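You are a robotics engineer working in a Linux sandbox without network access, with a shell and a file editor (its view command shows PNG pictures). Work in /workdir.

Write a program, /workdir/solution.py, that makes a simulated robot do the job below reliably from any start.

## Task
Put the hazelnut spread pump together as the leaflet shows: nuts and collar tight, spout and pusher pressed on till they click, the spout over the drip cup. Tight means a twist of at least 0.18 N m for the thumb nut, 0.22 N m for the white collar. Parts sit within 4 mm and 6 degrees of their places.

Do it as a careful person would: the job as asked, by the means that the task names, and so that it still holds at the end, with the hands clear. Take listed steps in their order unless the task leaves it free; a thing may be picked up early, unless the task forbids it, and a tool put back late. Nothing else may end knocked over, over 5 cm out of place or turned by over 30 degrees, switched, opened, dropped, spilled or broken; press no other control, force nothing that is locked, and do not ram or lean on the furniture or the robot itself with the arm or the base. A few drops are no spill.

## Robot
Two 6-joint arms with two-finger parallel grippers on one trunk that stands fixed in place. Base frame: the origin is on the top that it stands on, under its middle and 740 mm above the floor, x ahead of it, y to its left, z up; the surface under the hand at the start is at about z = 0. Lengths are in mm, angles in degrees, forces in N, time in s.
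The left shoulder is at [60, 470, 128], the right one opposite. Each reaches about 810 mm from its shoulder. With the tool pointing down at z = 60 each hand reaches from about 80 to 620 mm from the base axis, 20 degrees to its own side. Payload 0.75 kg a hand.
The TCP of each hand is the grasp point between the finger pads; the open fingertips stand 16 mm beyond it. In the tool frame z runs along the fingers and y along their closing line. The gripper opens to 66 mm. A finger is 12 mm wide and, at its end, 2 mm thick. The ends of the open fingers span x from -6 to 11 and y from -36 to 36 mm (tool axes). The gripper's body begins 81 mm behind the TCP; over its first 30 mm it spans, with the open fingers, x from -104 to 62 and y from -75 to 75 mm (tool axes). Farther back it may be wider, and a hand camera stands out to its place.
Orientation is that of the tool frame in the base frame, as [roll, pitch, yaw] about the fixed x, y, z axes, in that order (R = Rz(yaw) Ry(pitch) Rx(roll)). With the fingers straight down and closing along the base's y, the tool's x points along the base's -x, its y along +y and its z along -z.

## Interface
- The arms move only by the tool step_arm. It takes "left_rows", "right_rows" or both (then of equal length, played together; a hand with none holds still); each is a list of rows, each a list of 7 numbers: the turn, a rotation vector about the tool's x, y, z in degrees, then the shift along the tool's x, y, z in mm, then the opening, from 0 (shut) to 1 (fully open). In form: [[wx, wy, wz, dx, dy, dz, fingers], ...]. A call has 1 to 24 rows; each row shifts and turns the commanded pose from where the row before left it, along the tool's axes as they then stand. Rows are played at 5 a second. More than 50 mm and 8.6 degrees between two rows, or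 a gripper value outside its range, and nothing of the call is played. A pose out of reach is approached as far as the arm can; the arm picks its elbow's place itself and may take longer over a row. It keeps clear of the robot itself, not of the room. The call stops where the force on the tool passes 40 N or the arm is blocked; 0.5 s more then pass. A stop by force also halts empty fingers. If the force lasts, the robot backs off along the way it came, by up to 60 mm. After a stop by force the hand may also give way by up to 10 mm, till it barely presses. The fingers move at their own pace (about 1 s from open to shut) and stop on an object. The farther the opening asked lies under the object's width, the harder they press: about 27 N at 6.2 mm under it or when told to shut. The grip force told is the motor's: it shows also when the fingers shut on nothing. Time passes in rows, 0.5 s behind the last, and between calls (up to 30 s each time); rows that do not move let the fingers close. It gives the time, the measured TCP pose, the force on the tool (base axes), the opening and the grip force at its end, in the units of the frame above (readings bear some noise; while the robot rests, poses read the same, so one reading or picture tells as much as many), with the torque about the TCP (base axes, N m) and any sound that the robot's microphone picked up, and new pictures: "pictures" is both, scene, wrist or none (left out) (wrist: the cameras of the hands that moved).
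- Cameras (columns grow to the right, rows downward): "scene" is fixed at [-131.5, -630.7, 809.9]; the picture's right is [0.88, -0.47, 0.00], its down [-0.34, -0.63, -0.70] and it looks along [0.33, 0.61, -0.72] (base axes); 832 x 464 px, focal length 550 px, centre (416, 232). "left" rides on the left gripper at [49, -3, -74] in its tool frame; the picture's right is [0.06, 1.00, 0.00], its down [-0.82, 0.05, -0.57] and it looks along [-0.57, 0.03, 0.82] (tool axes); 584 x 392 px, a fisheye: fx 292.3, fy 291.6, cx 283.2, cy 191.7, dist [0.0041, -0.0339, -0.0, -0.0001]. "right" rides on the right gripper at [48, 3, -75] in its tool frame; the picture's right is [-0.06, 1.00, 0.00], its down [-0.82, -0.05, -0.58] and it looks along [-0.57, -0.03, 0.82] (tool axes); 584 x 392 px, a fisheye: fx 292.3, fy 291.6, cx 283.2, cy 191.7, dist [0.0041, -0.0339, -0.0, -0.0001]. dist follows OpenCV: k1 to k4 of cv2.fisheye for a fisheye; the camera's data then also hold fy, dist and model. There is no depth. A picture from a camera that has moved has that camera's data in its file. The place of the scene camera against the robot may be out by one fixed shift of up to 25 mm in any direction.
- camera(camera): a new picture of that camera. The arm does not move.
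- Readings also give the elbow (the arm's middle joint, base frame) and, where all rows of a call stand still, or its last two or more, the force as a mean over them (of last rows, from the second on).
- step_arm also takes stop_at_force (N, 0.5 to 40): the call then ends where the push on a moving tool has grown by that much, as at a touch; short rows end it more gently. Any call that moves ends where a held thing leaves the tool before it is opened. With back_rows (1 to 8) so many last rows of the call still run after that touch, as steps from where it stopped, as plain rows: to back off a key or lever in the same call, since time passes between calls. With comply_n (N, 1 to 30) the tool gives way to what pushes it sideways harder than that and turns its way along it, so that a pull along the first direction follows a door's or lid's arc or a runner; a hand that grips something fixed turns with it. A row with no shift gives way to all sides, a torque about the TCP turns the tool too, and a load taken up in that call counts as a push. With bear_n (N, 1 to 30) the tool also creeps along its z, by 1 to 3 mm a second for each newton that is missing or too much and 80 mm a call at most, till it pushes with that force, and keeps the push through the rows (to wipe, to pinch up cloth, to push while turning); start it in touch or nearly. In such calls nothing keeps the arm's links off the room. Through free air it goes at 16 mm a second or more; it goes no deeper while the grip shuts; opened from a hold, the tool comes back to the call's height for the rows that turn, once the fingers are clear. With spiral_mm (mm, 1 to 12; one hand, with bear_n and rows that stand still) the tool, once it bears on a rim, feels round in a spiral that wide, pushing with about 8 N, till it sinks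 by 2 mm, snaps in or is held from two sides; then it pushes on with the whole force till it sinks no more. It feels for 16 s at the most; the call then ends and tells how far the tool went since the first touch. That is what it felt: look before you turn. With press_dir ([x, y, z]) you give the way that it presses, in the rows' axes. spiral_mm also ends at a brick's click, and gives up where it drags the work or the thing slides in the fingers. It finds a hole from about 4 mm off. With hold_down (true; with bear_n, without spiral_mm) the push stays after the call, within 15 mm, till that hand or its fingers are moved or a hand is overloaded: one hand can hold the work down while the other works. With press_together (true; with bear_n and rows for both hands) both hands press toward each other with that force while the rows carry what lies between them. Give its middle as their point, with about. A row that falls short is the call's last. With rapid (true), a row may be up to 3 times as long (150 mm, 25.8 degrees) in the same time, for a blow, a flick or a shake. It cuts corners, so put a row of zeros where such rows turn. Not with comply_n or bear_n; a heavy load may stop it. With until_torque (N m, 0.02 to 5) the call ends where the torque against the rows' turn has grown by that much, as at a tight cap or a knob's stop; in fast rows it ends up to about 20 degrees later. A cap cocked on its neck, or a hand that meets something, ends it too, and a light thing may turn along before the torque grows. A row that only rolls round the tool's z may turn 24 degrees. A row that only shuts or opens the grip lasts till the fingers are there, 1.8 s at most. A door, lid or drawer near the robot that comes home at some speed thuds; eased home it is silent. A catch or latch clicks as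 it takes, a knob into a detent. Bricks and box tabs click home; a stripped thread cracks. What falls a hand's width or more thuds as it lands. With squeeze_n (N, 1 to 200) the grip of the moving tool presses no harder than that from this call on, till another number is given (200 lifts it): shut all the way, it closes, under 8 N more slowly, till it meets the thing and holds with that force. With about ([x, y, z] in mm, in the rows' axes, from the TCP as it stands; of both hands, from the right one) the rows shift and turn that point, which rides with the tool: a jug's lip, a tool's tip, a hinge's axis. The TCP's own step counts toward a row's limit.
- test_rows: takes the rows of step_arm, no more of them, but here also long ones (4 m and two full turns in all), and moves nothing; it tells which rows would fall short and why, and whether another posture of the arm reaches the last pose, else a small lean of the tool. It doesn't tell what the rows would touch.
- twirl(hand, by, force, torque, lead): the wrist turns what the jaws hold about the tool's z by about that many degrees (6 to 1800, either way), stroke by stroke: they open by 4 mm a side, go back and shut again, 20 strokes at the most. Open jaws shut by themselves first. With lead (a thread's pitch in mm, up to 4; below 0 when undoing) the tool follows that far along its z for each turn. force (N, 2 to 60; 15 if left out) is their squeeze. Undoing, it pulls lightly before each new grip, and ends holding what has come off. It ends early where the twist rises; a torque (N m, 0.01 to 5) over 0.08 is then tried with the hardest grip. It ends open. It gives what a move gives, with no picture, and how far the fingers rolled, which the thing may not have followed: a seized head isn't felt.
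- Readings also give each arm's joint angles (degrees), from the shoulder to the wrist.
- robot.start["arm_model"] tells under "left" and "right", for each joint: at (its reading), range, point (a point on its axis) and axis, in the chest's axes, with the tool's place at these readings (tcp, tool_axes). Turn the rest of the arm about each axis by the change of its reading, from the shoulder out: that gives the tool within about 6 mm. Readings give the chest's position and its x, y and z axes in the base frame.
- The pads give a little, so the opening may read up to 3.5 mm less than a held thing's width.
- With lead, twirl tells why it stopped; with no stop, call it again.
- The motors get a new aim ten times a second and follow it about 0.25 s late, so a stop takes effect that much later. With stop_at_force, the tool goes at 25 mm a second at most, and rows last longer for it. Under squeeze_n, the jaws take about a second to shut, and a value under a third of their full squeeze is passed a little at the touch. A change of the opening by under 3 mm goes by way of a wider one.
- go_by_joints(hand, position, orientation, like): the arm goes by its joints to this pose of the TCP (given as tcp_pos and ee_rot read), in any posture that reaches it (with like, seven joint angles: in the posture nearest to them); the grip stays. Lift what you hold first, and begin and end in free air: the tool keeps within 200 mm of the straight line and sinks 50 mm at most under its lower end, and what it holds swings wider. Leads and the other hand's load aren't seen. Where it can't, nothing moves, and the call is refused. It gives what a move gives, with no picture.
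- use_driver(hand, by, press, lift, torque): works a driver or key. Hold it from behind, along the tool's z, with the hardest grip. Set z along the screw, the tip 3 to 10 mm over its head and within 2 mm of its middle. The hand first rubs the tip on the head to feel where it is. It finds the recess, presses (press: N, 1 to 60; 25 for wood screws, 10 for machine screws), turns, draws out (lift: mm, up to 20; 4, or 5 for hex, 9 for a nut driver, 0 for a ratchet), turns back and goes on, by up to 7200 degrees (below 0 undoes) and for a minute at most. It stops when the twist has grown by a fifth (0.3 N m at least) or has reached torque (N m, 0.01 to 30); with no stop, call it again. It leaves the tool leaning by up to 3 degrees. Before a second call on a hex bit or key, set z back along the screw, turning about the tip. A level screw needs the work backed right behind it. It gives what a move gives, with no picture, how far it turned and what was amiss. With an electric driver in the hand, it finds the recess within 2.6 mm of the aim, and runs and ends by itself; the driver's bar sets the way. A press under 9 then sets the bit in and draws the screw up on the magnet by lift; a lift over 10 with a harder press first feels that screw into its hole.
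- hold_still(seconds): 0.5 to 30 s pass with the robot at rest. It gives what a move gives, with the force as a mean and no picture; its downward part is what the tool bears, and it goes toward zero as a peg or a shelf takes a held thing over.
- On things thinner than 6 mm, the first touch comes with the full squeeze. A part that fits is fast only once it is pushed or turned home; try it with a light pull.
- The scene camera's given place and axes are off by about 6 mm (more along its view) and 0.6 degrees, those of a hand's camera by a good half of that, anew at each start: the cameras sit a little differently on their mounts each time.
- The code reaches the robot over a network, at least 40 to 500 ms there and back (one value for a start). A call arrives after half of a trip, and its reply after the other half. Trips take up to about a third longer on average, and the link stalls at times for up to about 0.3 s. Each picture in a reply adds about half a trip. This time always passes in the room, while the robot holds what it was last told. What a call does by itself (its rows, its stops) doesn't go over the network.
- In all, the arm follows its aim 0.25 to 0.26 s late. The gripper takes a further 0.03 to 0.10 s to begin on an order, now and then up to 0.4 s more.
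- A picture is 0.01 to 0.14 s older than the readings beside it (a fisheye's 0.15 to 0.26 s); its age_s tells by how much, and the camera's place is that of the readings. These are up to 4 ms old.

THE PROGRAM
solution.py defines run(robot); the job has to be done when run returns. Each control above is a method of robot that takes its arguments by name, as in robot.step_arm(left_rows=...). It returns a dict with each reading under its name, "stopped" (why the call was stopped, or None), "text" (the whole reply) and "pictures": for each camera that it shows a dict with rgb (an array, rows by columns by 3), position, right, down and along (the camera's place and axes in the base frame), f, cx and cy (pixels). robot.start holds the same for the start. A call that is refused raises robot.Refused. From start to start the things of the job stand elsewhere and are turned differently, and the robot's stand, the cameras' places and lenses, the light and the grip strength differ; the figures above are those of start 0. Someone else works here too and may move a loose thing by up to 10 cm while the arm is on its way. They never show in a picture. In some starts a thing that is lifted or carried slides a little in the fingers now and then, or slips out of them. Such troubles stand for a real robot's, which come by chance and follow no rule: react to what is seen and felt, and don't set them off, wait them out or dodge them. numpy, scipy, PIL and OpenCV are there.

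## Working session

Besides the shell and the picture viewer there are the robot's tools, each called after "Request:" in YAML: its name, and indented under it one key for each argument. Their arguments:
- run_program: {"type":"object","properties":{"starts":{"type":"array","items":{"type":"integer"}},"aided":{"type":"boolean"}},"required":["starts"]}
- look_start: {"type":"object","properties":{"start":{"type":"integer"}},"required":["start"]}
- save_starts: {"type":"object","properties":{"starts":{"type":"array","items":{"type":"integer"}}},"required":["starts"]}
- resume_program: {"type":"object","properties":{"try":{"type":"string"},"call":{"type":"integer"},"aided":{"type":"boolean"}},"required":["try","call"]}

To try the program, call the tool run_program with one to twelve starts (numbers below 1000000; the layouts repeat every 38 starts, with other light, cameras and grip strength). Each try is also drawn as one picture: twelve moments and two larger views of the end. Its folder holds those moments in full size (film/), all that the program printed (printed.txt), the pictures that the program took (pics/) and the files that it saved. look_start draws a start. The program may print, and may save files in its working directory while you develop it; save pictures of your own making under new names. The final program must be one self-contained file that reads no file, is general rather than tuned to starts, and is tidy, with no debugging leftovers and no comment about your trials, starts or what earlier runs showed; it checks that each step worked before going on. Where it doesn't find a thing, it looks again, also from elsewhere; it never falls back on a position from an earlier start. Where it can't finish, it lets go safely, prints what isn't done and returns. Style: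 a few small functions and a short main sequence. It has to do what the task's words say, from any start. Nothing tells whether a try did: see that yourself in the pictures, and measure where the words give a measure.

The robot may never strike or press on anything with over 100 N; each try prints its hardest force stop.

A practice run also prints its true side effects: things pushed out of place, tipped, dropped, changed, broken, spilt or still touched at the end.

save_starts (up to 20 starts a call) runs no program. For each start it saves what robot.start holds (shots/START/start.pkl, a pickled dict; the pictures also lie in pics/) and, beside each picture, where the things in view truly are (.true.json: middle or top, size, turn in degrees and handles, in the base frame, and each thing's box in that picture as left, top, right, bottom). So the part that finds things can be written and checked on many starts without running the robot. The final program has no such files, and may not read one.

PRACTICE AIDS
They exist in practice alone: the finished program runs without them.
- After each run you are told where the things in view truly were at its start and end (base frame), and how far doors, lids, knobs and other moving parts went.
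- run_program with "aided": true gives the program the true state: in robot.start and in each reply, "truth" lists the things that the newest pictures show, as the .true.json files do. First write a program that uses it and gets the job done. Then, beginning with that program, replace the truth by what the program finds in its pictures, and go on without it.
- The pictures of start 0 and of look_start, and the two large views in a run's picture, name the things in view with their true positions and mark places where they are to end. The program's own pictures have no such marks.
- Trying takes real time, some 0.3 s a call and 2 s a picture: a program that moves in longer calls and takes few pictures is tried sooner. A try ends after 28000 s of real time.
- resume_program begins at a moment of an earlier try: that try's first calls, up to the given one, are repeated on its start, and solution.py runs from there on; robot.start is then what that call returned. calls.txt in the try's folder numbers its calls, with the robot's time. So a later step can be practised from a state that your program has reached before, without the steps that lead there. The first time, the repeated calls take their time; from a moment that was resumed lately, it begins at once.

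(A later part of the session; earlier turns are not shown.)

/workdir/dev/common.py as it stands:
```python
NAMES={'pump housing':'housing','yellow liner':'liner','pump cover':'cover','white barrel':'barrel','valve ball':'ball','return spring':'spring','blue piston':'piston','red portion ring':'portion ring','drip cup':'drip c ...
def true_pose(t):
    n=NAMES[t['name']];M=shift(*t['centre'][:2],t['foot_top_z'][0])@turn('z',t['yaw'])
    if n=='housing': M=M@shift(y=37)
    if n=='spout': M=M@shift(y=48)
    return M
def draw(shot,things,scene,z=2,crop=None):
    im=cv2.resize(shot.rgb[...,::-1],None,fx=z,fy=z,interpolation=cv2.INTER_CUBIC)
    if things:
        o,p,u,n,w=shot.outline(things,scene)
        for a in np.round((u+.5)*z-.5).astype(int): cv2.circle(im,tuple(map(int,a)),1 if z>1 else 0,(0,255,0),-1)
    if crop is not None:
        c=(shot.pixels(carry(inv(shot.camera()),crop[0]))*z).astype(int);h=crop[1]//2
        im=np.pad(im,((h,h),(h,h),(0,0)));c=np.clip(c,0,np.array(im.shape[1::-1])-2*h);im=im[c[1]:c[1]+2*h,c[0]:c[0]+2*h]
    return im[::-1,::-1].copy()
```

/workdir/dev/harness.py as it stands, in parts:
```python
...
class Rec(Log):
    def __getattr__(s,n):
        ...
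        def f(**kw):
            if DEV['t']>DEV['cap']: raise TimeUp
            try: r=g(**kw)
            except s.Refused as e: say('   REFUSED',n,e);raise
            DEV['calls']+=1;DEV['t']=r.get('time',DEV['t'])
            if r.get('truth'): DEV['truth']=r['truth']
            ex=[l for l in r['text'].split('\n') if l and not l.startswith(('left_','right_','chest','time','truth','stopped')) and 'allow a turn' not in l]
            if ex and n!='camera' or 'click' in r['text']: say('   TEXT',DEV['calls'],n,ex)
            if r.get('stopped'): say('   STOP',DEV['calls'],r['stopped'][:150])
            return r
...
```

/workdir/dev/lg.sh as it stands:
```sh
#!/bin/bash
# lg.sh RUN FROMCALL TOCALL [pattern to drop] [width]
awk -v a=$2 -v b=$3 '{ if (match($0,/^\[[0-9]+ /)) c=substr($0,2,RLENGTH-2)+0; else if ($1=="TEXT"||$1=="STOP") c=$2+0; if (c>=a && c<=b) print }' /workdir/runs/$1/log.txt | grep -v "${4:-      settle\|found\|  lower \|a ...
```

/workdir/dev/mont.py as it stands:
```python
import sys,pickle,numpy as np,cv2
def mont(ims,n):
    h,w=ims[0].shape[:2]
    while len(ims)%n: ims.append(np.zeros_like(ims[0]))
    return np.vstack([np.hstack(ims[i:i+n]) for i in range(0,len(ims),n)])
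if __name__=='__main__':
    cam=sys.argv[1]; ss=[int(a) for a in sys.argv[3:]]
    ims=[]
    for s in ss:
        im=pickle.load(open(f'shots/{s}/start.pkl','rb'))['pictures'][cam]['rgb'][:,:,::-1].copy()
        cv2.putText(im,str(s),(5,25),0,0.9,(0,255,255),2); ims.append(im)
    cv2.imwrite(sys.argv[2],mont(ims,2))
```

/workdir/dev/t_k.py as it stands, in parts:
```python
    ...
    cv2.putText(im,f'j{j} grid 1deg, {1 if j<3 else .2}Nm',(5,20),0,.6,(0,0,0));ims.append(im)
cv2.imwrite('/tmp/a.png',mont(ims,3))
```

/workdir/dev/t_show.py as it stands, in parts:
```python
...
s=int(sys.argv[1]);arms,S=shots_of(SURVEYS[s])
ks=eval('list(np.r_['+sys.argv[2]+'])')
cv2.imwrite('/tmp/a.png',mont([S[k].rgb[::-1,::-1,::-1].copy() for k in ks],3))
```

```bash
cd /workdir; sed -i "s/not l.startswith(('left_','right_','chest','time','truth','stopped'))/not l.startswith(('left_','right_','chest','time','truth','stopped','stops so','head pan'))/" dev/harness.py; for s in 1 15; do dev/lg.sh 028_start$s 94 200 "      settle\|  lower \|found [^h]"| head -14; echo; done; dev/lg.sh 028_start37 225 400 "      settle\|  lower \|found [^h]" | head -20; echo; dev/lg.sh 028_start3 0 400 "      settle\|  lower \|found [^c]" | head -20
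```

```text
[97 166] <9> load 0.44 42.5 [0.2 0.1 -0.3 -0. -0. -0.1] | mine [-0.6 -0.3 116.8] t0.2 true [-0.3 -0.1 119.] t0 y-180 [107.0, 131.0]
[100 169] <10> pump 0.51 [0. 0. 0. -0.6 0.1 -2.] cove:0.48 | mine [0.2 0.1 118.3] t0.2 true [-0.5 0.9 119.] t0 y-180 [107.0, 131.0]
saved step2.pkl at call 100
[100 169] == barrel 5.49 right (([40.3, 4. , 118.6, -53.9, 20.9, 68.5]), 360.0) (([65.4, 32.5, 69.7, 3.2, 31.7, -2.2]), 529.4) lean 48.0
[110 185] <11> pump 0.0 [0.1 -0.2 -0. -8.4 5.3 0.6] cove:0.00 | mine [0. 0. 118.5] t0.0 true [-0.5 0.9 119.] t0 y-180 [107.0, 131.0]
[110 185] <12> pump 0.0 [0.1 -0.2 -0. -8.4 5.3 0.6] cove:0.00 | mine [0. 0. 118.5] t0.0 true [-0.5 0.9 119.] t0 y-180 [107.0, 131.0]
[170 268] == barrel 5.48 right (([40.3, 3.9, 118.7, -53.9, 20.8, 68.5]), 359.7) (([65.5, 32.4, 69.8, 3. , 31.5, -1.9]), 529.2) lean 48.0
[177 300] <13> pump 0.0 [0. -0. -0. -8.4 5.3 0.] cove:0.00 | mine [-0. -0. 118.5] t0.0 true [-0.5 0.9 119.] t0 y-180 [107.0, 131.0]
[177 300] <14> pump 0.0 [0. -0. -0. -8.4 5.3 0.] cove:0.00 | mine [-0. -0. 118.5] t0.0 true [-0.5 0.9 119.] t0 y-180 [107.0, 131.0]
saved step5.pkl at call 177

 TEXT 94 step_arm ['head pan, tilt: [10.2, 61.3]']
 TEXT 95 step_arm ['head pan, tilt: [10.2, 61.3]']
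[96 172] <9> pump 0.61 [-0. -0. -0.1 -0.3 -0.1 -1.2] cove:0.61 | mine [-0.4 0.6 118.6] t0.2 true [-1.3 1. 119.] t0 y0 [107.0, 131.0]
saved step2.pkl at call 96
[96 172] == barrel 5.78 right (([30.9, -12.4, 137.8, 61.7, 16.3, -72.3]), 272.7) (([60.7, 33.7, 67.6, 2. , 31.3, -1.1]), 534.1) lean 48.0
 TEXT 97 step_arm ['head pan, tilt: [10.2, 61.3]']
 TEXT 98 go_by_joints ['head pan, tilt: [10.2, 61.3]']
 TEXT 99 step_arm ['head pan, tilt: [10.2, 61.3]']
 TEXT 100 step_arm ['head pan, tilt: [10.2, 61.3]']
 TEXT 101 go_by_joints ['head pan, tilt: [10.2, 61.3]']
 TEXT 102 step_arm ['head pan, tilt: [10.2, 61.3]']
 TEXT 103 step_arm ['head pan, tilt: [10.2, 61.3]']
 TEXT 105 step_arm ['head pan, tilt: [10.2, 61.3]']
[106 190] <10> pump 0.0 [0.1 0.1 0. 6.8 -7.2 -1.6] cove:0.00 | mine [-0. -0. 118.5] t0.0 true [-1.3 1. 119.] t0 y0 [107.0, 131.0]

[242 367] <35> load 0.51 22.1 [-0.2 -3.2 0. 3.9 -0.1 4.8] | mine [-1. -2.1 124.3] t3.8 true [-0.4 -0.9 133.] t1 y3 [97.0, 168.0]
[245 370] <36> pump 0.63 [0.3 -0.1 0.2 0.3 -0.3 0.2] cove:0.63 barr:0.60 
saved step7.pkl at call 245
[245 370] ferry? 18.24 18.65
[245 370] == piston 18.24 right (([17.2, 54. , 43.2, -1. , 87.3, 13.3]), 582.5) (([43.8, 45.5, 66.2, 81.3, 106.3, -112.9]), 537.5) lean 90.0
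[255 400] <37> pump 0.0 [0.1 -0. -0. 9.9 0.7 0.8] cove:0.00 barr:0.00 
[255 400] <38> pump 0.0 [0.1 -0. -0. 9.9 0.7 0.8] cove:0.00 barr:0.00 
[315 481] ferry? 18.27 18.62
[315 481] == piston 18.27 right (([17.2, 54.1, 42.9, -1. , 87.4, 13.3]), 582.9) (([44. , 45.6, 65.7, 81.3, 106.4, -112.5]), 538.6) lean 90.0
[322 519] <39> pump 0.0 [0. 0. 0. 9.9 0.7 0.] cove:0.00 barr:0.00 
[322 519] <40> pump 0.0 [0. 0. 0. 9.9 0.7 0.] cove:0.00 barr:0.00 
saved step8.pkl at call 322

[59 91] found cover 0.34 [102.1 161.9 0.] 1.0 | mine-true [-1.9 1.9 -0.5] t0.0/0
[59 91] found collar 0.66 [256.3 -232.4 0.] 1.0 | mine-true [-0.7 4.6 0.] t0.0/0
saved survey.pkl at call 59
[59 91] == cover 1.26 left (([87.9, -1. , 135.9, -14.3, 33.9, 61.7]), 281.7) (([76.5, 34.3, 59.4, 11.3, 70.9, -20.1]), 553.3) lean 16.0
[66 132] <1> pump 0.5 [0.5 0.2 0. -1.2 5.1 5.8] | mine-true [-2.8 0.9 5.] t0.5/0
[66 132] <2> pump 0.5 [0.5 0.2 0. -1.2 5.1 5.8] | mine-true [-2.8 0.9 5.] t0.5/0
[70 139] <3> on table 0.28 [0.4 0.2 0.] | mine-true [-1.4 2.1 -0.5] t0.0/0
[73 145] settled 3 0.16 1.16 [0.6 -0.3 -0.1]
[74 145] <4> on table 0.24 [0.8 0.6 0.] | mine-true [-0.6 2.6 -0.5] t0.0/0
[134 233] == cover 1.31 left (([89.5, 0.2, 134.3, -16.5, 37.1, 74.3]), 289.3) (([77.5, 33.5, 59.7, 8.2, 69.8, -8.6]), 552.7) lean 16.0
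[141 267] <5> pump 0.6 [-0.3 0.1 0.4 -1.6 0.7 1.9] | mine-true [-1.9 1.9 7.] t0.4/0
[141 267] <6> pump 0.6 [-0.3 0.1 0.4 -1.6 0.7 1.9] | mine-true [-1.9 1.9 7.] t0.4/0
[145 274] <7> on table 0.31 [1.9 1.4 0.] | mine-true [-1.2 2.5 -0.5] t0.0/0
[149 281] settled 4 0.95 0.88 [0.7 -0.7 -0.1]
[150 281] <8> on table 0.23 [0.2 1.6 0.] | mine-true [-1. 4.1 -0.5] t0.0/0
saved step2.pkl at call 150
```

```bash
cd /workdir/dev; cat > notes.py <<'E'
import sys,cv2,numpy as np,glob
from mont import mont
# notes.py ZOOM RUN:k,k RUN:k ...   (F in front of RUN: whole picture)
z=float(sys.argv[1]);ims=[]
for a in sys.argv[2:]:
    run,ks=a.split(':');full=run[0]=='F';run=run.lstrip('F');run=run.replace('_','_start')
    for k in eval('list(np.r_['+ks.replace('-',':')+'])'):
        im=cv2.imread(f'/workdir/runs/{run}/n{k:03d}.jpg')
        if im is None: continue
        im=cv2.resize(im,(int(600*z*1.33),int(664*z*.81)),interpolation=cv2.INTER_AREA) if full else cv2.resize(im[120:,284:884],None,fx=z,fy=z,interpolation=cv2.INTER_AREA)
        cv2.putText(im,f"{run.split('start')[1]}:{k}",(5,22),0,.7,(0,255,255),2);ims.append(im)
h,w=max(i.shape[0] for i in ims),max(i.shape[1] for i in ims)
ims=[np.pad(i,((0,h-i.shape[0]),(0,w-i.shape[1]),(0,0))) for i in ims]
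cv2.imwrite('/tmp/a.png',mont(ims,min(len(ims),1850//w)))
E
python3 notes.py .75 F028_1:11 F028_15:10 F028_37:37 F028_3:1,3,4
```

```text
(no output)
```

View /tmp/a.png

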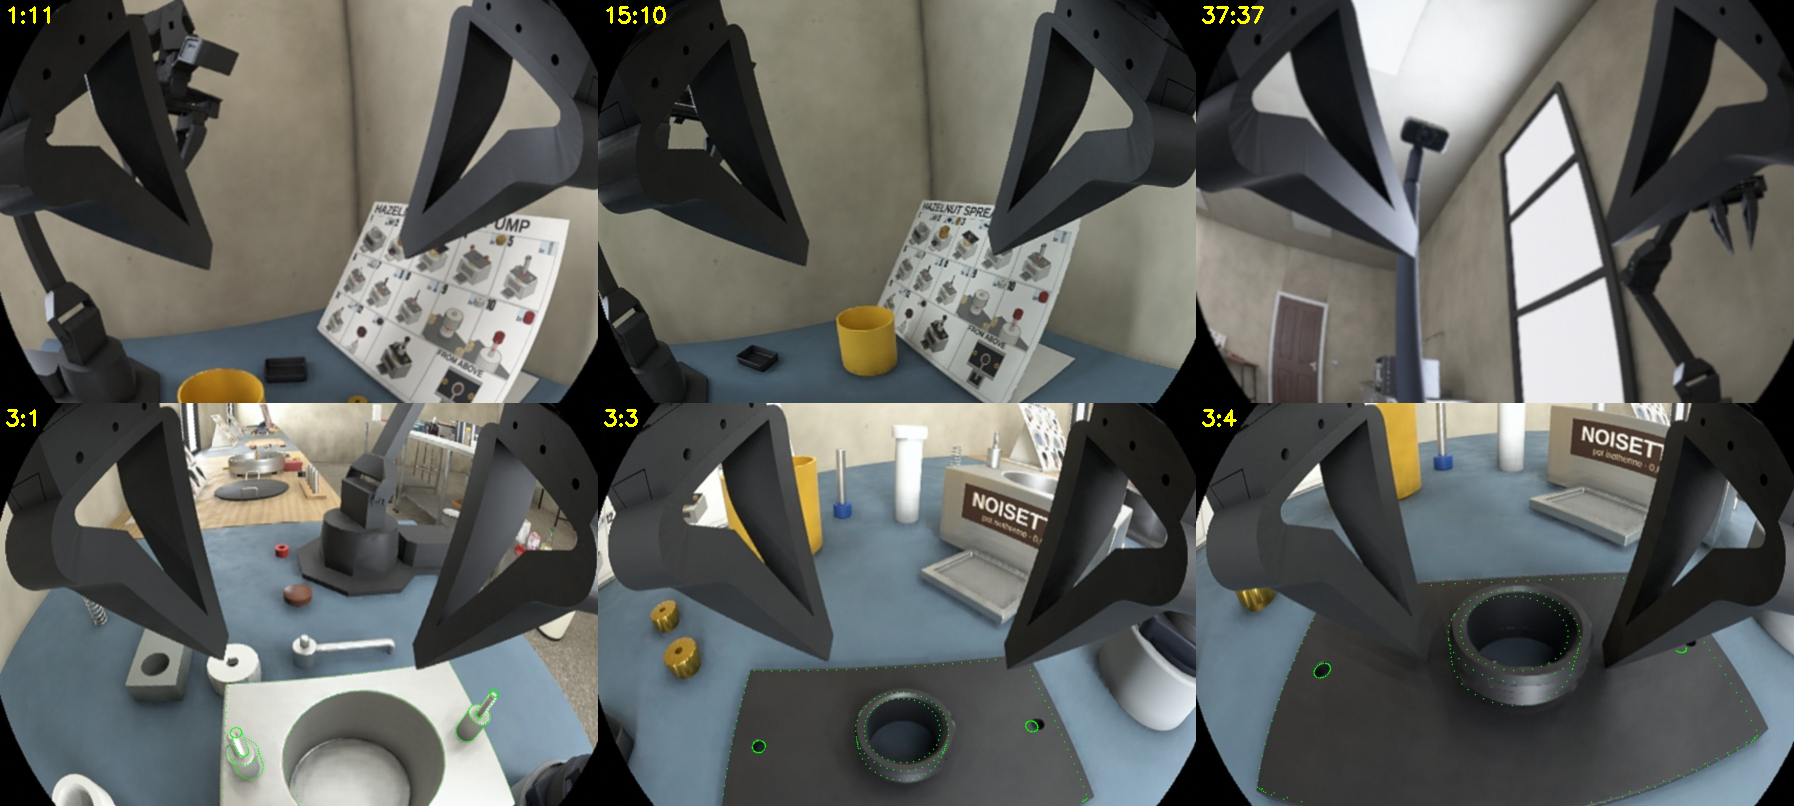

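```bash
cd /workdir; dev/lg.sh 028_start4 58 400 "      settle\|found \|head pan" 190 | awk '!/lower/ || ++n%3==0' | head -60
```

```text
saved survey.pkl at call 58
[58 88] == cover 1.58 left (([58.8, -23.6, 160.5, -18.9, 21.5, 32.5]), 160.6) (([54.1, 33.5, 62.7, 6.2, 61.6, -16.7]), 545.8) lean 24.0
[65 128] <1> pump 0.66 [0.2 0. -0.2 5.3 -0.1 2.3] | mine-true [0.4 -2.2 1.7] t0.2/0
[65 128] <2> pump 0.66 [0.2 0. -0.2 5.3 -0.1 2.3] | mine-true [0.4 -2.2 1.7] t0.2/0
[69 135] <3> on table 0.46 [0.4 -0.6 0.] | mine-true [2.4 -1. -0.5] t0.0/0
[72 141] settled 3 0.94 0.8 [-0.3 -0.1 0.1]
[73 141] <4> on table 0.41 [-0.3 -0.1 0.] | mine-true [2.2 -1.1 -0.5] t0.0/0
[76 145] <5> load 0.52 42.9 [-0.7 -0.5 -0.8 0.1 -0.2 -0.4] | mine-true [1.6 -1.3 -0.2] t1.9/2
[80 152] <6> load 0.51 42.9 [-0.1 0.1 -0.1 0. -0. 0.] | mine [-4.1 -2. 183.] t2.4 true [-4. -1. 184.] t2 y0 [169.0, 200.0]
[80 152] <7> over 0.43 [-0. -0. -0. 0. -0. -0.] | mine [-4.1 -2. 183.] t2.4 true [-4. -1. 184.] t2 y0 [169.0, 200.0]
[92 169] settled 12 0.62 0.07 [0. 0.2 -0.1]
[94 171] lower 22.39 push 0.0 [0.8 -0.6 -0.1 -0.6] [0.1 0. 0.3] [-0.1 1. 0.1 -0.2 0.5 -0.3] [4.8, -6.3, 3.5] | mine [0.6 0.4 140.9] t0.2 true [1. 1. 142.] t0 y0 [130.0, 155.0]
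[97 178] lower 14.37 push -4.84 [0. 0. 0. 0.] [0. -0. 0.] [-0.1 1. 0.7 -0.4 -0.4 -0.1] [-1.5, 2.0, -0.7] | mine [0.1 1.9 132.9] t0.4 true [-1. 2. 134.] t4 y3 [115.0, 153.0]
[100 185] lower 10.02 push 9.59 [1.7 1. 2.1 1.] [0.1 -0.5 -0.2] [-0.4 0.5 0.1 -0.1 0.2 -0.2] [8.0, -9.3, 12.6] | mine [-1. 3.7 128.5] t0.6 true [-2. 4. 130.] t8 y3 [104.0, 155.0]
[103 192] lower 9.43 push 12.08 [0.9 0.6 0.8 0.6] [0.2 -0.7 -0.] [-0.4 0.2 -0.6 -0. 1. -0.2] [5.5, -5.9, 15.2] | mine [-0.6 2.7 127.9] t0.8 true [-1. 3. 130.] t8 y3 [104.0, 155.0]
[110 206] <8> load 0.51 42.1 [-0.7 -7.4 -3.5 2.1 0.2 -1.5] | mine-true [1.4 -0.8 0.1] t10.4/10
[113 211] settled 3 0.63 0.92 [-0.2 -0.8 -0.1]
[113 211] lower 5.92 push -2.6 [0.1 0.3 0.4 0.5] [-0.2 -0.8 -0.1] [-0. -0. 0.6 -0.1 0.3 0.1] [-3.2, 6.3, 1.3] | mine-true [1.3 -0.6 -0.6] t0.8/0
[116 215] lower 2.36 push 0.52 [0.7 -1.6 1.1 -1.4] [-0. -0.7 -0.2] [0. -0.4 0. -0.1 0.7 0.3] [-1.1, 2.6, 3.4] | mine-true [1. -0.5 -0.1] t0.7/0
[180 306] == cover 1.56 left (([58.6, -22.5, 159.8, -18.5, 21.1, 31.5]), 164.2) (([54.5, 33.4, 62.5, 5.7, 61.8, -15.9]), 546.3) lean 24.0
[187 335] <9> pump 0.66 [-0. 0. -0.4 3.8 1.6 0.1] | mine-true [0.1 -2.5 1.8] t0.2/0
[187 335] <10> pump 0.66 [-0. 0. -0.4 3.8 1.6 0.1] | mine-true [0.1 -2.5 1.8] t0.2/0
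[191 343] <11> on table 0.47 [0.6 -0.4 0.] | mine-true [1.9 -1.5 -0.5] t0.0/0
[194 348] settled 3 0.12 0.81 [0. -0.7 -0.1]
[195 348] <12> on table 0.4 [0.2 -0.1 0.] | mine-true [2. -1.6 -0.5] t0.0/0
[198 352] <13> load 0.51 42.8 [-0.5 -0.4 -0.3 0.2 -0.3 -0.4] | mine-true [1. -1.3 -0.6] t1.7/2
[202 360] <14> load 0.5 42.8 [0. 0. -0. -0. -0. 0.] | mine [-2.6 -2.6 185.5] t2.5 true [-2. -2. 187.] t2 y0 [171.0, 203.0]
[202 360] <15> over 0.43 [-0. -0. 0. -0. 0. -0.] | mine [-2.6 -2.6 185.5] t2.5 true [-2. -2. 187.] t2 y0 [171.0, 203.0]
[206 366] settled 4 0.61 -2.3 [0.3 -0.1 -0.1]
[206 366] lower 22.7 push -5.25 [-0.2 0.5 -0.3 0.5] [0.3 -0.1 -0.1] [-0. 0.5 0.5 -0.2 0.5 -0.] [-6.1, 8.4, -1.6] | mine [-0.6 -0.2 141.2] t0.2 true [0. 0. 143.] t1 y0 [130.0, 156.0]
[209 370] lower 18.15 push 4.98 [0.5 -0.9 0.5 -0.9] [0.2 -0.6 -0.1] [-0.1 0.4 0.3 -0.1 0.2 0.] [4.7, -3.5, 8.6] | mine [0.7 0.5 136.7] t0.7 true [1. 1. 138.] t1 y0 [125.0, 151.0]
[212 377] lower 5.92 push 1.43 [0.5 -0.1 -0.1 -0.1] [0.1 -0.2 0.2] [0. 0.6 0.2 -0.3 0.4 -0.3] [2.8, -3.1, 4.7] | mine [0.7 0.2 124.4] t0.4 true [1. 0. 126.] t1 y1 [113.0, 139.0]
[215 380] lower -1.09 push 5.11 [0. 0.2 -0. 0.2] [-0. -0.3 0.] [0. 0.4 0.4 -0.4 0.2 -0.1] [1.5, -1.6, 8.7] | mine [0.4 0. 117.4] t0.5 true [0. 0. 119.] t1 y1 [106.0, 132.0]
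[216 380] <16> load 0.51 42.7 [0.2 0.8 -1.3 0.1 0.1 -0.1] | mine [0.2 -0.1 117.4] t0.7 true [0. 0. 119.] t1 y1 [106.0, 132.0]
[219 384] <17> pump 0.49 [-0. -0. 0.3 0.3 -0.5 -1.4] cove:0.45 | mine [0.2 0.2 118.5] t0.2 true [0. 0. 119.] t0 y1 [107.0, 131.0]
saved step2.pkl at call 219
[219 384] == barrel 1.88 right (([38.4, 29. , 71.9, -0.8, 54.6, -1.3]), 523.8) (([54.8, 23.2, 76.7, -4. , 55.6, 6.1]), 510.6) lean 24.0
[229 401] <18> pump 0.61 [0. 0.1 0.6 -4. -0. 1.1] cove:0.58 | mine [0.3 -0.4 118.5] t0.2 true [0. 0. 119.] t0 y1 [107.0, 131.0]
[229 401] <19> pump 0.61 [0. 0.1 0.6 -4. -0. 1.1] cove:0.63 | mine [0.3 -0.4 118.5] t0.2 true [0. 0. 119.] t0 y1 [107.0, 131.0]
[233 406] <20> on table 0.38 [-0.3 0.1 0.] | mine-true [0.5 2.9 0.] t0.0/0
[236 412] settled 3 0.81 -1.51 [-0.3 0. -0.]
[237 412] <21> on table 0.24 [2.8 -0.5 0.] | mine-true [3.2 2.4 0.] t0.0/0
[297 500] == barrel 1.93 right (([38.4, 29.1, 71.8, -0.8, 54.7, -1.4]), 524.0) (([55.1, 23.8, 75.5, -4.1, 56.1, 6.4]), 513.9) lean 24.0
[304 533] <22> pump 0.63 [-0. 0. 0.5 0.7 0.7 -0.2] cove:0.59 | mine [0.2 -0.4 118.5] t0.2 true [0. 0. 119.] t0 y1 [107.0, 131.0]
[304 533] <23> pump 0.63 [-0. 0. 0.5 0.7 0.7 -0.2] cove:0.65 | mine [0.2 -0.4 118.5] t0.2 true [0. 0. 119.] t0 y1 [107.0, 131.0]
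[308 539] <24> on table 0.41 [-0.4 0.4 0.] | mine-true [0.7 3.1 0.] t0.0/0
[311 545] settled 3 0.36 -1.04 [-0.1 -0.4 -0.1]
[312 545] <25> on table 0.25 [2.8 -0.4 -0.] | mine-true [3.5 2.7 0.] t0.0/0
saved step5.pkl at call 312
```

```bash
cd /workdir; dev/lg.sh 028_start10 0 600 "      settle\|found [^dlt]\|head pan\|stops so\|stroke \|lower" 190 | head -60
```

```text
[58 89] found leaflet 0.23 [690.9 273. 0.8] 1.0 
[58 89] found liner 0.34 [499.4 268.1 0.] 1.0 | mine-true [6.4 -2.9 -0.5] t0.0/0
[58 89] found drip cup 0.48 [337.3 521.8 0.] 1.0 | mine-true [5.3 -0.2 -0.1] t0.0/0
[58 89] found thumb nut 0.68 [189.4 390.1 0.] 1.0 | mine-true [3.5 -0.9 0.] t0.0/0
[58 89] found thumb nut 0.57 [460.9 374.2 0.] 1.0 | mine-true [4. -1.8 0.] t0.0/0
saved survey.pkl at call 58
[58 89] == drip cup 2.49 left (([-16.5, -4. , 139.7, 12. , 46.5, -93.9]), 264.8) (([52.8, 42.1, 65.1, -6.3, 70.1, 61.1]), 540.9) lean 8.0
[66 131] <1> pump 0.6 [0.6 -0. 0.3 -2.5 -1.3 5.3] | mine-true [2.3 -0.8 4.4] t0.6/0
[66 131] <2> pump 0.6 [0.6 -0. 0.3 -2.5 -1.3 5.3] | mine-true [2.3 -0.8 4.4] t0.6/0
[71 142] <3> on table 0.47 [0.2 -2.9 0.] | mine-true [5.5 -3.1 -0.1] t0.0/0
 STOP 82 stopped in row 3 (left hand): the force on the tool passed its limit at 40 N (the readings are from after the stop); the commanded pose is now the mea
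[142 243] == drip cup 2.65 left (([-16.6, 7.2, 125.2, 11.4, 49.9, -93.4]), 331.7) (([48.4, 30.4, 85.5, -7. , 60.7, 58.3]), 484.2) lean 8.0
[149 275] <4> pump 0.56 [-0.2 0.1 0.3 -0.7 1.2 -0.4] | mine-true [2.9 -0.8 4.1] t0.4/0
[149 275] <5> pump 0.56 [-0.2 0.1 0.3 -0.7 1.2 -0.4] | mine-true [2.9 -0.8 4.1] t0.4/0
[154 286] <6> on table 0.47 [-1.2 -4.1 0.] | mine-true [3.3 -3.9 -0.1] t0.0/0
[156 288] <7> on table 0.42 [-0. 0.7 0.] | mine-true [3.3 -3.2 -0.1] t0.0/0
 STOP 169 stopped in row 3 (left hand): the force on the tool passed its limit at 40 N (the readings are from after the stop); the commanded pose is now the mea
saved step0.pkl at call 169
[175 316] == liner 2.18 left (([28.4, 17.2, 96.5, 4.6, 52.4, -9.3]), 447.0) (([41.1, 34.4, 64.9, 10.4, 69.5, -35.1]), 541.5) lean 16.0
[182 328] <8> pump 0.69 [-0.1 0.1 -0.1 0.9 -0.9 0.3] | mine-true [2.1 -1.8 4.4] t0.4/0
[182 328] <9> pump 0.69 [-0.1 0.1 -0.1 0.9 -0.9 0.3] | mine-true [2.1 -1.8 4.4] t0.4/0
[186 334] <10> on table 0.26 [-0.2 -1.1 0.] | mine-true [6.4 -4.5 -0.5] t0.0/0
[246 422] == liner 2.18 left (([28.3, 17.1, 96.6, 4.6, 52.4, -9.4]), 446.4) (([41.2, 34.3, 65. , 10.4, 69.6, -35.1]), 541.3) lean 16.0
[253 462] <11> pump 0.69 [-0. -0. 0.1 0.4 0.7 0.] | mine-true [2.1 -1.8 4.5] t0.4/0
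[253 462] <12> pump 0.69 [-0. -0. 0.1 0.4 0.7 0.] | mine-true [2.1 -1.8 4.5] t0.4/0
[257 468] <13> on table 0.24 [1.8 -3.3 0.] | mine-true [8.2 -5.7 -0.5] t0.0/0
saved step1.pkl at call 257
[263 477] == cover 2.2 left (([61. , 3.4, 130.7, 22.4, 49.4, -99.8]), 306.7) (([41. , 38.4, 51.8, -0.7, 75.5, 7.6]), 568.9) lean 16.0
[270 488] <14> pump 0.65 [-0.1 -0.1 0.1 -0.3 0.4 0.1] | mine-true [2.5 -1.4 4.7] t0.3/0
[270 488] <15> pump 0.65 [-0.1 -0.1 0.1 -0.3 0.4 0.1] | mine-true [2.5 -1.4 4.7] t0.3/0
[274 497] <16> on table 0.47 [-1.9 0.1 0.] | mine-true [0.9 0.5 -0.5] t0.0/0
[277 502] settled 3 0.34 0.21 [-0.6 -0. 0.1]
[278 502] <17> on table 0.38 [0.1 -0.6 0.] | mine-true [1. -0.1 -0.5] t0.0/0
[281 506] <18> load 0.53 42.7 [-0.6 0.6 -0.4 0.7 0.1 -1.4] | mine-true [1.3 0.4 0.8] t1.5/1
[285 514] <19> load 0.52 42.7 [-0.1 -0. -0.1 0.1 -0. 0.2] | mine [-1.8 -1.6 180.9] t2.2 true [-2.1 -0.8 182.] t2 y179 [167.0, 197.0]
[285 514] <20> over 0.57 [0. 0. 0. -0.1 0.1 -0.] | mine [-1.7 -1.7 181.] t2.2 true [-2.1 -0.8 182.] t2 y179 [167.0, 197.0]
[288 519] settled 3 0.46 1.07 [-0. -0.6 0.]
[298 530] <21> load 0.51 42.7 [0. 0.8 -0.3 -0. -0. 0.] | mine [0.5 0.7 117.2] t0.3 true [-0. 1.1 119.] t1 y-180 [106.0, 132.0]
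[301 534] <22> pump 0.55 [-0.1 0.1 -0.1 0.9 -0.1 -1.4] cove:0.53 | mine [-0.4 0.4 118.6] t0.3 true [-0. 1.1 119.] t0 y-180 [107.0, 131.0]
saved step2.pkl at call 301
[301 534] == thumb nut 3.35 left (([7.1, 10.2, 128.3, 45.1, 17.9, -58.8]), 317.7) (([44.9, 38.4, 54.9, 2. , 56.5, 0.8]), 563.2) lean 32.0
[308 543] <23> pump 0.56 [-0.1 -0.1 -0.2 -0.3 0.3 0.] cove:0.68 | mine [-0.3 0.1 118.7] t0.1 true [-0. 1.1 119.] t0 y-180 [107.0, 131.0]
[308 543] <24> pump 0.56 [-0.1 -0.1 -0.2 -0.3 0.3 0.] cove:0.51 | mine [-0.3 0.1 118.7] t0.1 true [-0. 1.1 119.] t0 y-180 [107.0, 131.0]
[312 551] <25> on table 0.47 [3.1 -1.1 0.] | mine-true [7.1 -2.8 0.] t0.0/0
[314 553] <26> on table 0.48 [-0. -0.1 0.] | mine-true [7.1 -2.9 0.] t0.0/0
[316 557] settled 2 0.34 1.27 [-0.4 -0.5 -0.1]
[317 557] <27> on table 0.25 [4.8 -4. 0.] | mine-true [11.9 -6.9 0.] t0.0/0
[377 644] == thumb nut 3.32 left (([7.1, 10.1, 128.4, 45.2, 17.9, -58.9]), 317.5) (([44.8, 38. , 55.5, 2.4, 56.3, 0.5]), 562.0) lean 32.0
[384 670] <28> pump 0.61 [0.1 -0. -0.2 0.2 1.4 0.2] cove:0.67 | mine [-0. 0.3 118.7] t0.2 true [-0. 1.1 119.] t0 y-180 [107.0, 131.0]
[384 670] <29> pump 0.61 [0.1 -0. -0.2 0.2 1.4 0.2] cove:0.57 | mine [-0. 0.3 118.7] t0.2 true [-0. 1.1 119.] t0 y-180 [107.0, 131.0]
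[388 677] <30> on table 0.5 [3.1 -1. 0.] | mine-true [6.9 -2.6 0.] t0.0/0
[390 679] <31> on table 0.48 [0.1 -0.3 0.] | mine-true [7. -2.9 0.] t0.0/0
[393 685] settled 3 0.52 0.85 [-0.3 -0.5 -0.]
[394 685] <32> on table 0.26 [4.5 -3.4 0.] | mine-true [11.6 -6.3 0.] t0.0/0
saved step3.pkl at call 394
[400 695] == thumb nut 1.24 left (([10.4, 20.1, 105.3, 8.6, 51.4, -50.3]), 414.2) (([34.8, 33.6, 57.9, 1.1, 82.2, 0.7]), 557.1) lean 8.0
[407 706] <33> pump 0.63 [0.2 -0.1 0.3 0.3 0.3 -0.5] cove:0.65 | mine [0.1 0.4 118.5] t0.4 true [-0. 1.1 119.] t0 y-180 [107.0, 131.0]
[407 706] <34> pump 0.63 [0.2 -0.1 0.3 0.3 0.3 -0.5] cove:0.52 | mine [0.1 0.4 118.5] t0.4 true [-0. 1.1 119.] t0 y-180 [107.0, 131.0]
[411 713] <35> on table 0.5 [-6.8 3.3 0.] | mine-true [4.7 -3.1 0.] t0.0/0
[413 715] <36> on table 0.49 [-0.2 -0.3 0.] | mine-true [4.6 -3.3 0.] t0.0/0
```

```bash
cd /workdir/dev; python3 notes.py .75 028_4:7,20,21 028_10:3,10,25,27,1 
```

```text
(no output)
```

View /tmp/a.png

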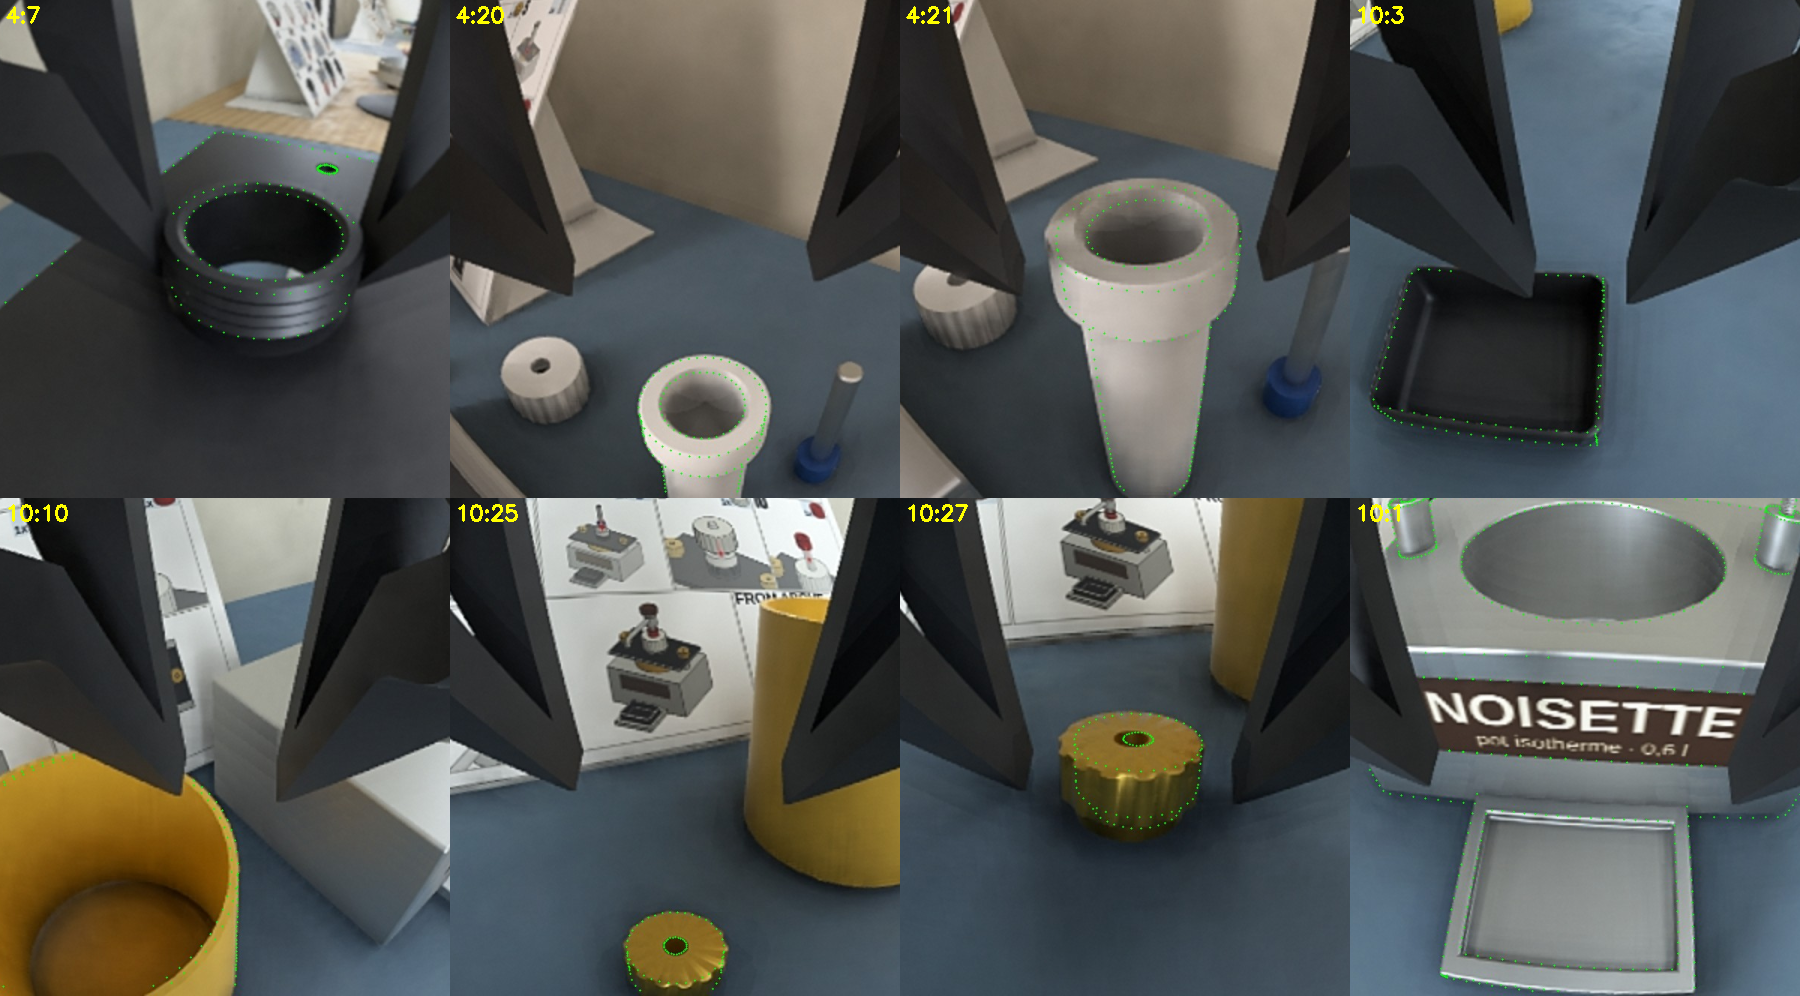

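```bash
cd /workdir; dev/lg.sh 028_start25 228 600 "      settle\|found \|head pan\|stops so far: [0-9]*'\]\$\|lower\|settled" 200 | awk '!/stroke / || ++n%4==1' | cut -c1-200 | head -42
```

```text
[238 452] stroke 0 119.55 False 0.12 [1.6 -1.1 -2.6] [9.2, 8.4, 9.8] 28.1 | mine [71.6 -0. 126.9] t0.1 true [71.7 0.5 127.] t0 y-45 [119.0, 135.0]
[256 485] <39> pump 0.5 [0.2 0. -0.2 -0.8 0.6 -0.1] line:0.00 cove:0.49 drip:0.00 thum:0.49 | mine [72.1 -0.3 126.] t0.3 true [71.7 0.5 126.] t0 y98 [118.0, 134.0]
[269 509] stroke 4 119.56 False 0.07 [0.2 -0.7 -2.3] [-13.3, -14.7, -3.3] 27.6 | mine [72. -0. 125.7] t0.2 true [71.7 0.5 125.] t0 y-117 [117.0, 133.0]
[285 535] <40> pump 0.51 [-0. -0. 0.2 0.7 -0.4 0.1] line:0.00 cove:0.50 drip:0.00 thum:0.50 | mine [71.7 -0.2 124.9] t0.3 true [71.7 0.5 125.] t0 y134 [117.0, 133.0]
[299 564] stroke 8 119.15 False 0.1 [0.3 -1. -1.5] [-1.5, -1.5, 1.8] 28.2 | mine [72. -0. 124.3] t0.2 true [71.7 0.5 124.] t0 y171 [116.0, 132.0]
[302 568] <41> pump 0.4 [-0.1 -0.1 0.5 -0.8 -1.3 0.6] line:0.00 cove:0.30 drip:0.00 thum:0.51 | mine [72.2 -0. 123.6] t0.1 true [71.7 0.5 124.] t0 y171 [116.0, 132.0]
[337 627] <42> pump 0.5 [0.1 0.1 -0.2 0.6 1.3 -0.6] line:0.00 cove:0.49 drip:0.00 thum:0.49 | mine [71.8 -0.2 123.] t0.3 true [71.7 0.5 123.] t0 y-153 [115.0, 131.0]
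[342 637] stroke 12 119.6 False 0.07 [1.8 -2.5 1.5] [-1.0, -3.8, -0.3] 28.1 | mine [71.8 -0.2 123.] t0.3 true [71.7 0.5 123.] t0 y99 [115.0, 131.0]
[360 667] <43> pump 0.5 [-0. -0. -0.1 0.3 -0.2 0.] line:0.00 cove:0.48 drip:0.00 thum:0.52 | mine [71.5 -0.2 122.2] t0.3 true [71.7 0.5 122.] t0 y-117 [114.0, 130.0]
[375 698] stroke 16 119.4 False 0.13 [1.2 -1.4 -1.6] [8.6, 8.7, 9.9] 27.9 | mine [72. -0. 121.7] t0.2 true [71.7 0.5 122.] t0 y27 [114.0, 130.0]
[388 724] <44> pump 0.49 [-0. 0. -0.2 -0.6 0.1 0.1] line:0.00 cove:0.49 drip:0.00 thum:0.48 | mine [72. -0.1 121.2] t0.2 true [71.7 0.5 122.] t0 y-81 [114.0, 130.0]
 STOP 406 stopped in row 13 (right hand): the torque grew by the amount asked; the commanded pose is now the measured one
[410 765] <45> pump 0.49 [0. -0. -0.4 0.4 0.7 -0.4] line:0.00 cove:0.50 drip:0.00 thum:0.48 | mine [71.7 -0.2 120.9] t0.2 true [71.7 0.5 121.] t0 y85 [113.0, 129.0]
[422 783] tighten [0.0, -0.02, 0.02, 0.06, 0.1, 0.1, 0.14, 0.16, 0.09, -0.0] 0.08 26.8 | mine [71.7 -0.2 120.9] t0.2 true [71.7 0.5 121.] t0 y63 [113.0, 129.0]
[425 787] <46> pump 0.52 [0. -0. 0. 0.2 0. 0.3] line:0.00 cove:0.50 drip:0.00 thum:0.53 | mine [71.5 -0.2 120.8] t0.3 true [71.7 0.5 121.] t0 y63 [113.0, 129.0]
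[430 795] tighten [0.0, -0.15] 0.08 26.8 | mine [71.5 -0.2 120.8] t0.3 true [71.7 0.5 121.] t0 y63 [113.0, 129.0]
 STOP 440 stopped in row 3 (right hand): the torque grew by the amount asked; the commanded pose is now the measured one
[441 811] stroke 22 10.82 True -0.01 [-1.4 -0.7 -1.] [9.5, 10.3, 13.2] 27.9 | mine [72. -0. 121.] t0.2 true [71.7 0.5 121.] t0 y58 [113.0, 129.0]
[444 815] <47> pump 0.4 [-0. -0.1 0.6 -0.3 -0.7 0.5] line:0.00 cove:0.34 drip:0.00 thum:0.49 | mine [71.8 -0.5 120.4] t0.2 true [71.7 0.5 121.] t0 y58 [113.0, 129.0]
[458 837] tighten [0.0, -0.08, -0.06, -0.02, 0.14, 0.22, 0.25, 0.26, 0.23, 0.33] 0.08 26.5 | mine [71.8 -0.5 120.4] t0.2 true [71.7 0.5 121.] t0 y45 [113.0, 129.0]
[461 840] <48> pump 0.49 [0. 0.1 -0.4 0.6 0.5 -0.5] line:0.00 cove:0.47 drip:0.00 thum:0.49 | mine [71.4 -0.3 120.6] t0.3 true [71.7 0.5 121.] t0 y45 [113.0, 129.0]
[471 856] tighten [0.0, 0.11, 0.03] 0.08 27.5 | mine [71.4 -0.3 120.6] t0.3 true [71.7 0.5 121.] t0 y45 [113.0, 129.0]
 STOP 477 stopped in row 3 (right hand): the torque grew by the amount asked; the commanded pose is now the measured one
[481 870] <49> pump 0.51 [-0. 0. -0. 0.1 0.2 -0.1] line:0.00 cove:0.50 drip:0.00 thum:0.51 | mine [71.4 -0.2 120.5] t0.4 true [71.7 0.5 121.] t0 y44 [113.0, 129.0]
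[494 890] tighten [0.0, 0.12, 0.08, 0.12, 0.15, 0.11, 0.04] 0.08 27.0 | mine [71.4 -0.2 120.5] t0.4 true [71.7 0.5 121.] t0 y34 [113.0, 129.0]
[497 893] <50> pump 0.47 [-0.1 -0. -0.1 -0.3 -0.1 -0.] line:0.00 cove:0.47 drip:0.00 thum:0.47 | mine [71.5 -0.2 120.6] t0.2 true [71.7 0.5 121.] t0 y34 [113.0, 129.0]
[510 913] tighten [0.0, 0.13, 0.1, 0.17, 0.19, 0.17, 0.23, 0.22, 0.12] 0.08 27.2 | mine [71.5 -0.2 120.6] t0.2 true [71.7 0.5 121.] t0 y22 [113.0, 129.0]
[513 917] <51> pump 0.62 [-0.1 0. -0.2 0.5 -0.1 -0.3] line:0.00 cove:0.63 drip:0.00 thum:0.57 | mine [71.7 -0.2 120.7] t0.1 true [71.7 0.5 121.] t0 y22 [113.0, 129.0]
saved step3.pkl at call 513
[513 917] == thumb nut 1.41 left (([58.4, -28. , 161.7, -2.4, 30.9, 13.7]), 154.5) (([59.4, 30.2, 64.4, 3.1, 69.8, -1.]), 542.0) lean 16.0
[523 937] <52> pump 0.51 [-0.1 -0.1 0.1 -0.9 -1.5 0.3] line:0.13 cove:0.48 drip:0.00 thum:0.00 | mine [72. -0. 120.9] t0.1 true [71.7 0.5 121.] t0 y22 [113.0, 129.0]
[523 937] <53> pump 0.51 [-0.1 -0.1 0.1 -0.9 -1.5 0.3] line:0.00 cove:0.49 drip:0.53 thum:0.32 | mine [72. -0. 120.9] t0.1 true [71.7 0.5 121.] t0 y22 [113.0, 129.0]
 STOP 526 stopped in row 14 (left hand): the arm was blocked (upper arm on something outside); the commanded pose is now the measured one
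```

```bash
cd /workdir; dev/lg.sh 028_start29 195 600 "      settle\|found \|head pan\|stops so far: [0-9]*'\]\$\|lower\|settled" 200 | awk '!/stroke |pump/ || ++n%7==1' | cut -c1-200 | head -30; dev/lg.sh 028_start29 195 600 "found"| grep settled | awk '{printf "%s ",$4}'
```

```text
[198 403] <28> load 0.48 42.4 [-0.1 0.1 -0.1 -0.1 -0. 0.1] | mine [-1. 0.3 117.6] t0.3 true [-1. -0.1 119.] t0 y0 [107.0, 131.0]
[201 408] <29> pump 0.54 [0.1 -0. 0.1 -1.5 -0.4 -1.2] line:0.00 cove:0.49 drip:0.57 | mine [0.5 -102. 16.] t0.1 true [-0.2 -101.1 16.] t0 y0 [7.0, 25.0]
saved step2.pkl at call 201
[201 408] == thumb nut 2.63 left (([-23.8, -12.2, 152.7, 5.4, 17.3, -4.9]), 202.3) (([44. , 39.7, 50.1, 2.7, 68.1, -2.7]), 572.3) lean 24.0
[213 431] <32> on table 0.48 [3.7 1.6 0.] | mine-true [8.4 -1.7 0.] t0.0/0
[215 434] <33> on table 0.49 [-0.1 0.3 0.] | mine-true [8.3 -1.4 0.] t0.0/0
[219 440] <34> on table 0.31 [0.9 0. 0.] | mine-true [9.1 -1.4 0.] t0.0/0
[222 445] <35> load 0.52 26.4 [0.8 0.3 -0.7 1.2 0.2 -2.8] | mine-true [6.3 -1.5 2.] t1.1/1
[226 455] <36> load 0.56 26.4 [-0.3 1.4 0.3 0.1 -0.2 -0.5] | mine [70.5 -0. 183.4] t1.5 true [70.4 0.3 182.] t3 y72 [173.0, 191.0]
[226 455] <37> over 0.63 [0. -0. 0. 0.2 -0. 0.1] | mine [70.3 0. 183.3] t1.5 true [70.4 0.3 182.] t3 y72 [173.0, 191.0]
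[240 481] <38> load 0.5 26.0 [-0.1 0.8 -0. 0.3 -0.2 0.2] | mine [71.5 -0.2 127.3] t0.8 true [72.2 -1.1 127.] t0 y69 [119.0, 135.0]
[243 486] strokes left -40 40 21.0 (([44.7, 43. , 43.4, 0.5, 74.3, 2.8]), 582.9)
[263 528] stroke 2 79.42 False 0.09 [-1. -1.5 0.1] [-9.5, 7.5, -0.5] 27.8 | mine [72. 0. 126.6] t0.0 true [72.2 -1.1 126.] t0 y-147 [118.0, 134.0]
[305 605] stroke 7 79.24 False 0.11 [-0.8 -0.5 -1.4] [-13.5, 12.4, -1.7] 27.8 | mine [72. 0. 125.5] t0.1 true [72.2 -1.1 125.] t0 y-146 [117.0, 133.0]
[343 675] stroke 12 79.75 False 0.09 [-0.4 -1.5 -1.6] [-5.4, 3.7, -0.3] 27.9 | mine [71.8 -0.4 124.5] t0.3 true [72.2 -1.1 124.] t0 y-147 [116.0, 132.0]
[373 731] <46> pump 0.52 [0. -0. 0. -0.1 0. -0.1] line:0.00 cove:0.49 drip:0.00 thum:0.54 | mine [71.7 -0.2 123.3] t0.4 true [72.4 -0.1 123.] t0 y-146 [115.0, 131.0]
 STOP 412 stopped in row 5 (left hand): the torque grew by the amount asked; the commanded pose is now the measured one
[413 806] stroke 23 74.53 True -0.06 [-0.7 -0.9 -1.] [-10.0, 9.6, -10.4] 27.7 | mine [72. 0. 121.9] t0.2 true [72.2 -1.1 122.] t0 y146 [114.0, 130.0]
[424 824] tighten [0.0, -0.07, -0.04, -0.08] 0.09 27.2 | mine [71.7 -0.1 122.4] t0.4 true [72.2 -1.1 122.] t0 y132 [114.0, 130.0]
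 STOP 439 stopped in row 9 (left hand): the torque grew by the amount asked; the commanded pose is now the measured one
[453 873] tighten [0.0, -0.05, -0.11] 0.09 27.6 | mine [71.5 0. 121.3] t0.3 true [72.2 -1.1 122.] t0 y-2 [114.0, 130.0]
 STOP 466 stopped in row 8 (left hand): the torque grew by the amount asked; the commanded pose is now the measured one
3 6 3 1 0 8 4 4 2 0 0 3 2 3 6 1 1 1 1 1 1 0 1 3 8 1 3 2 5 6 9 21 
```

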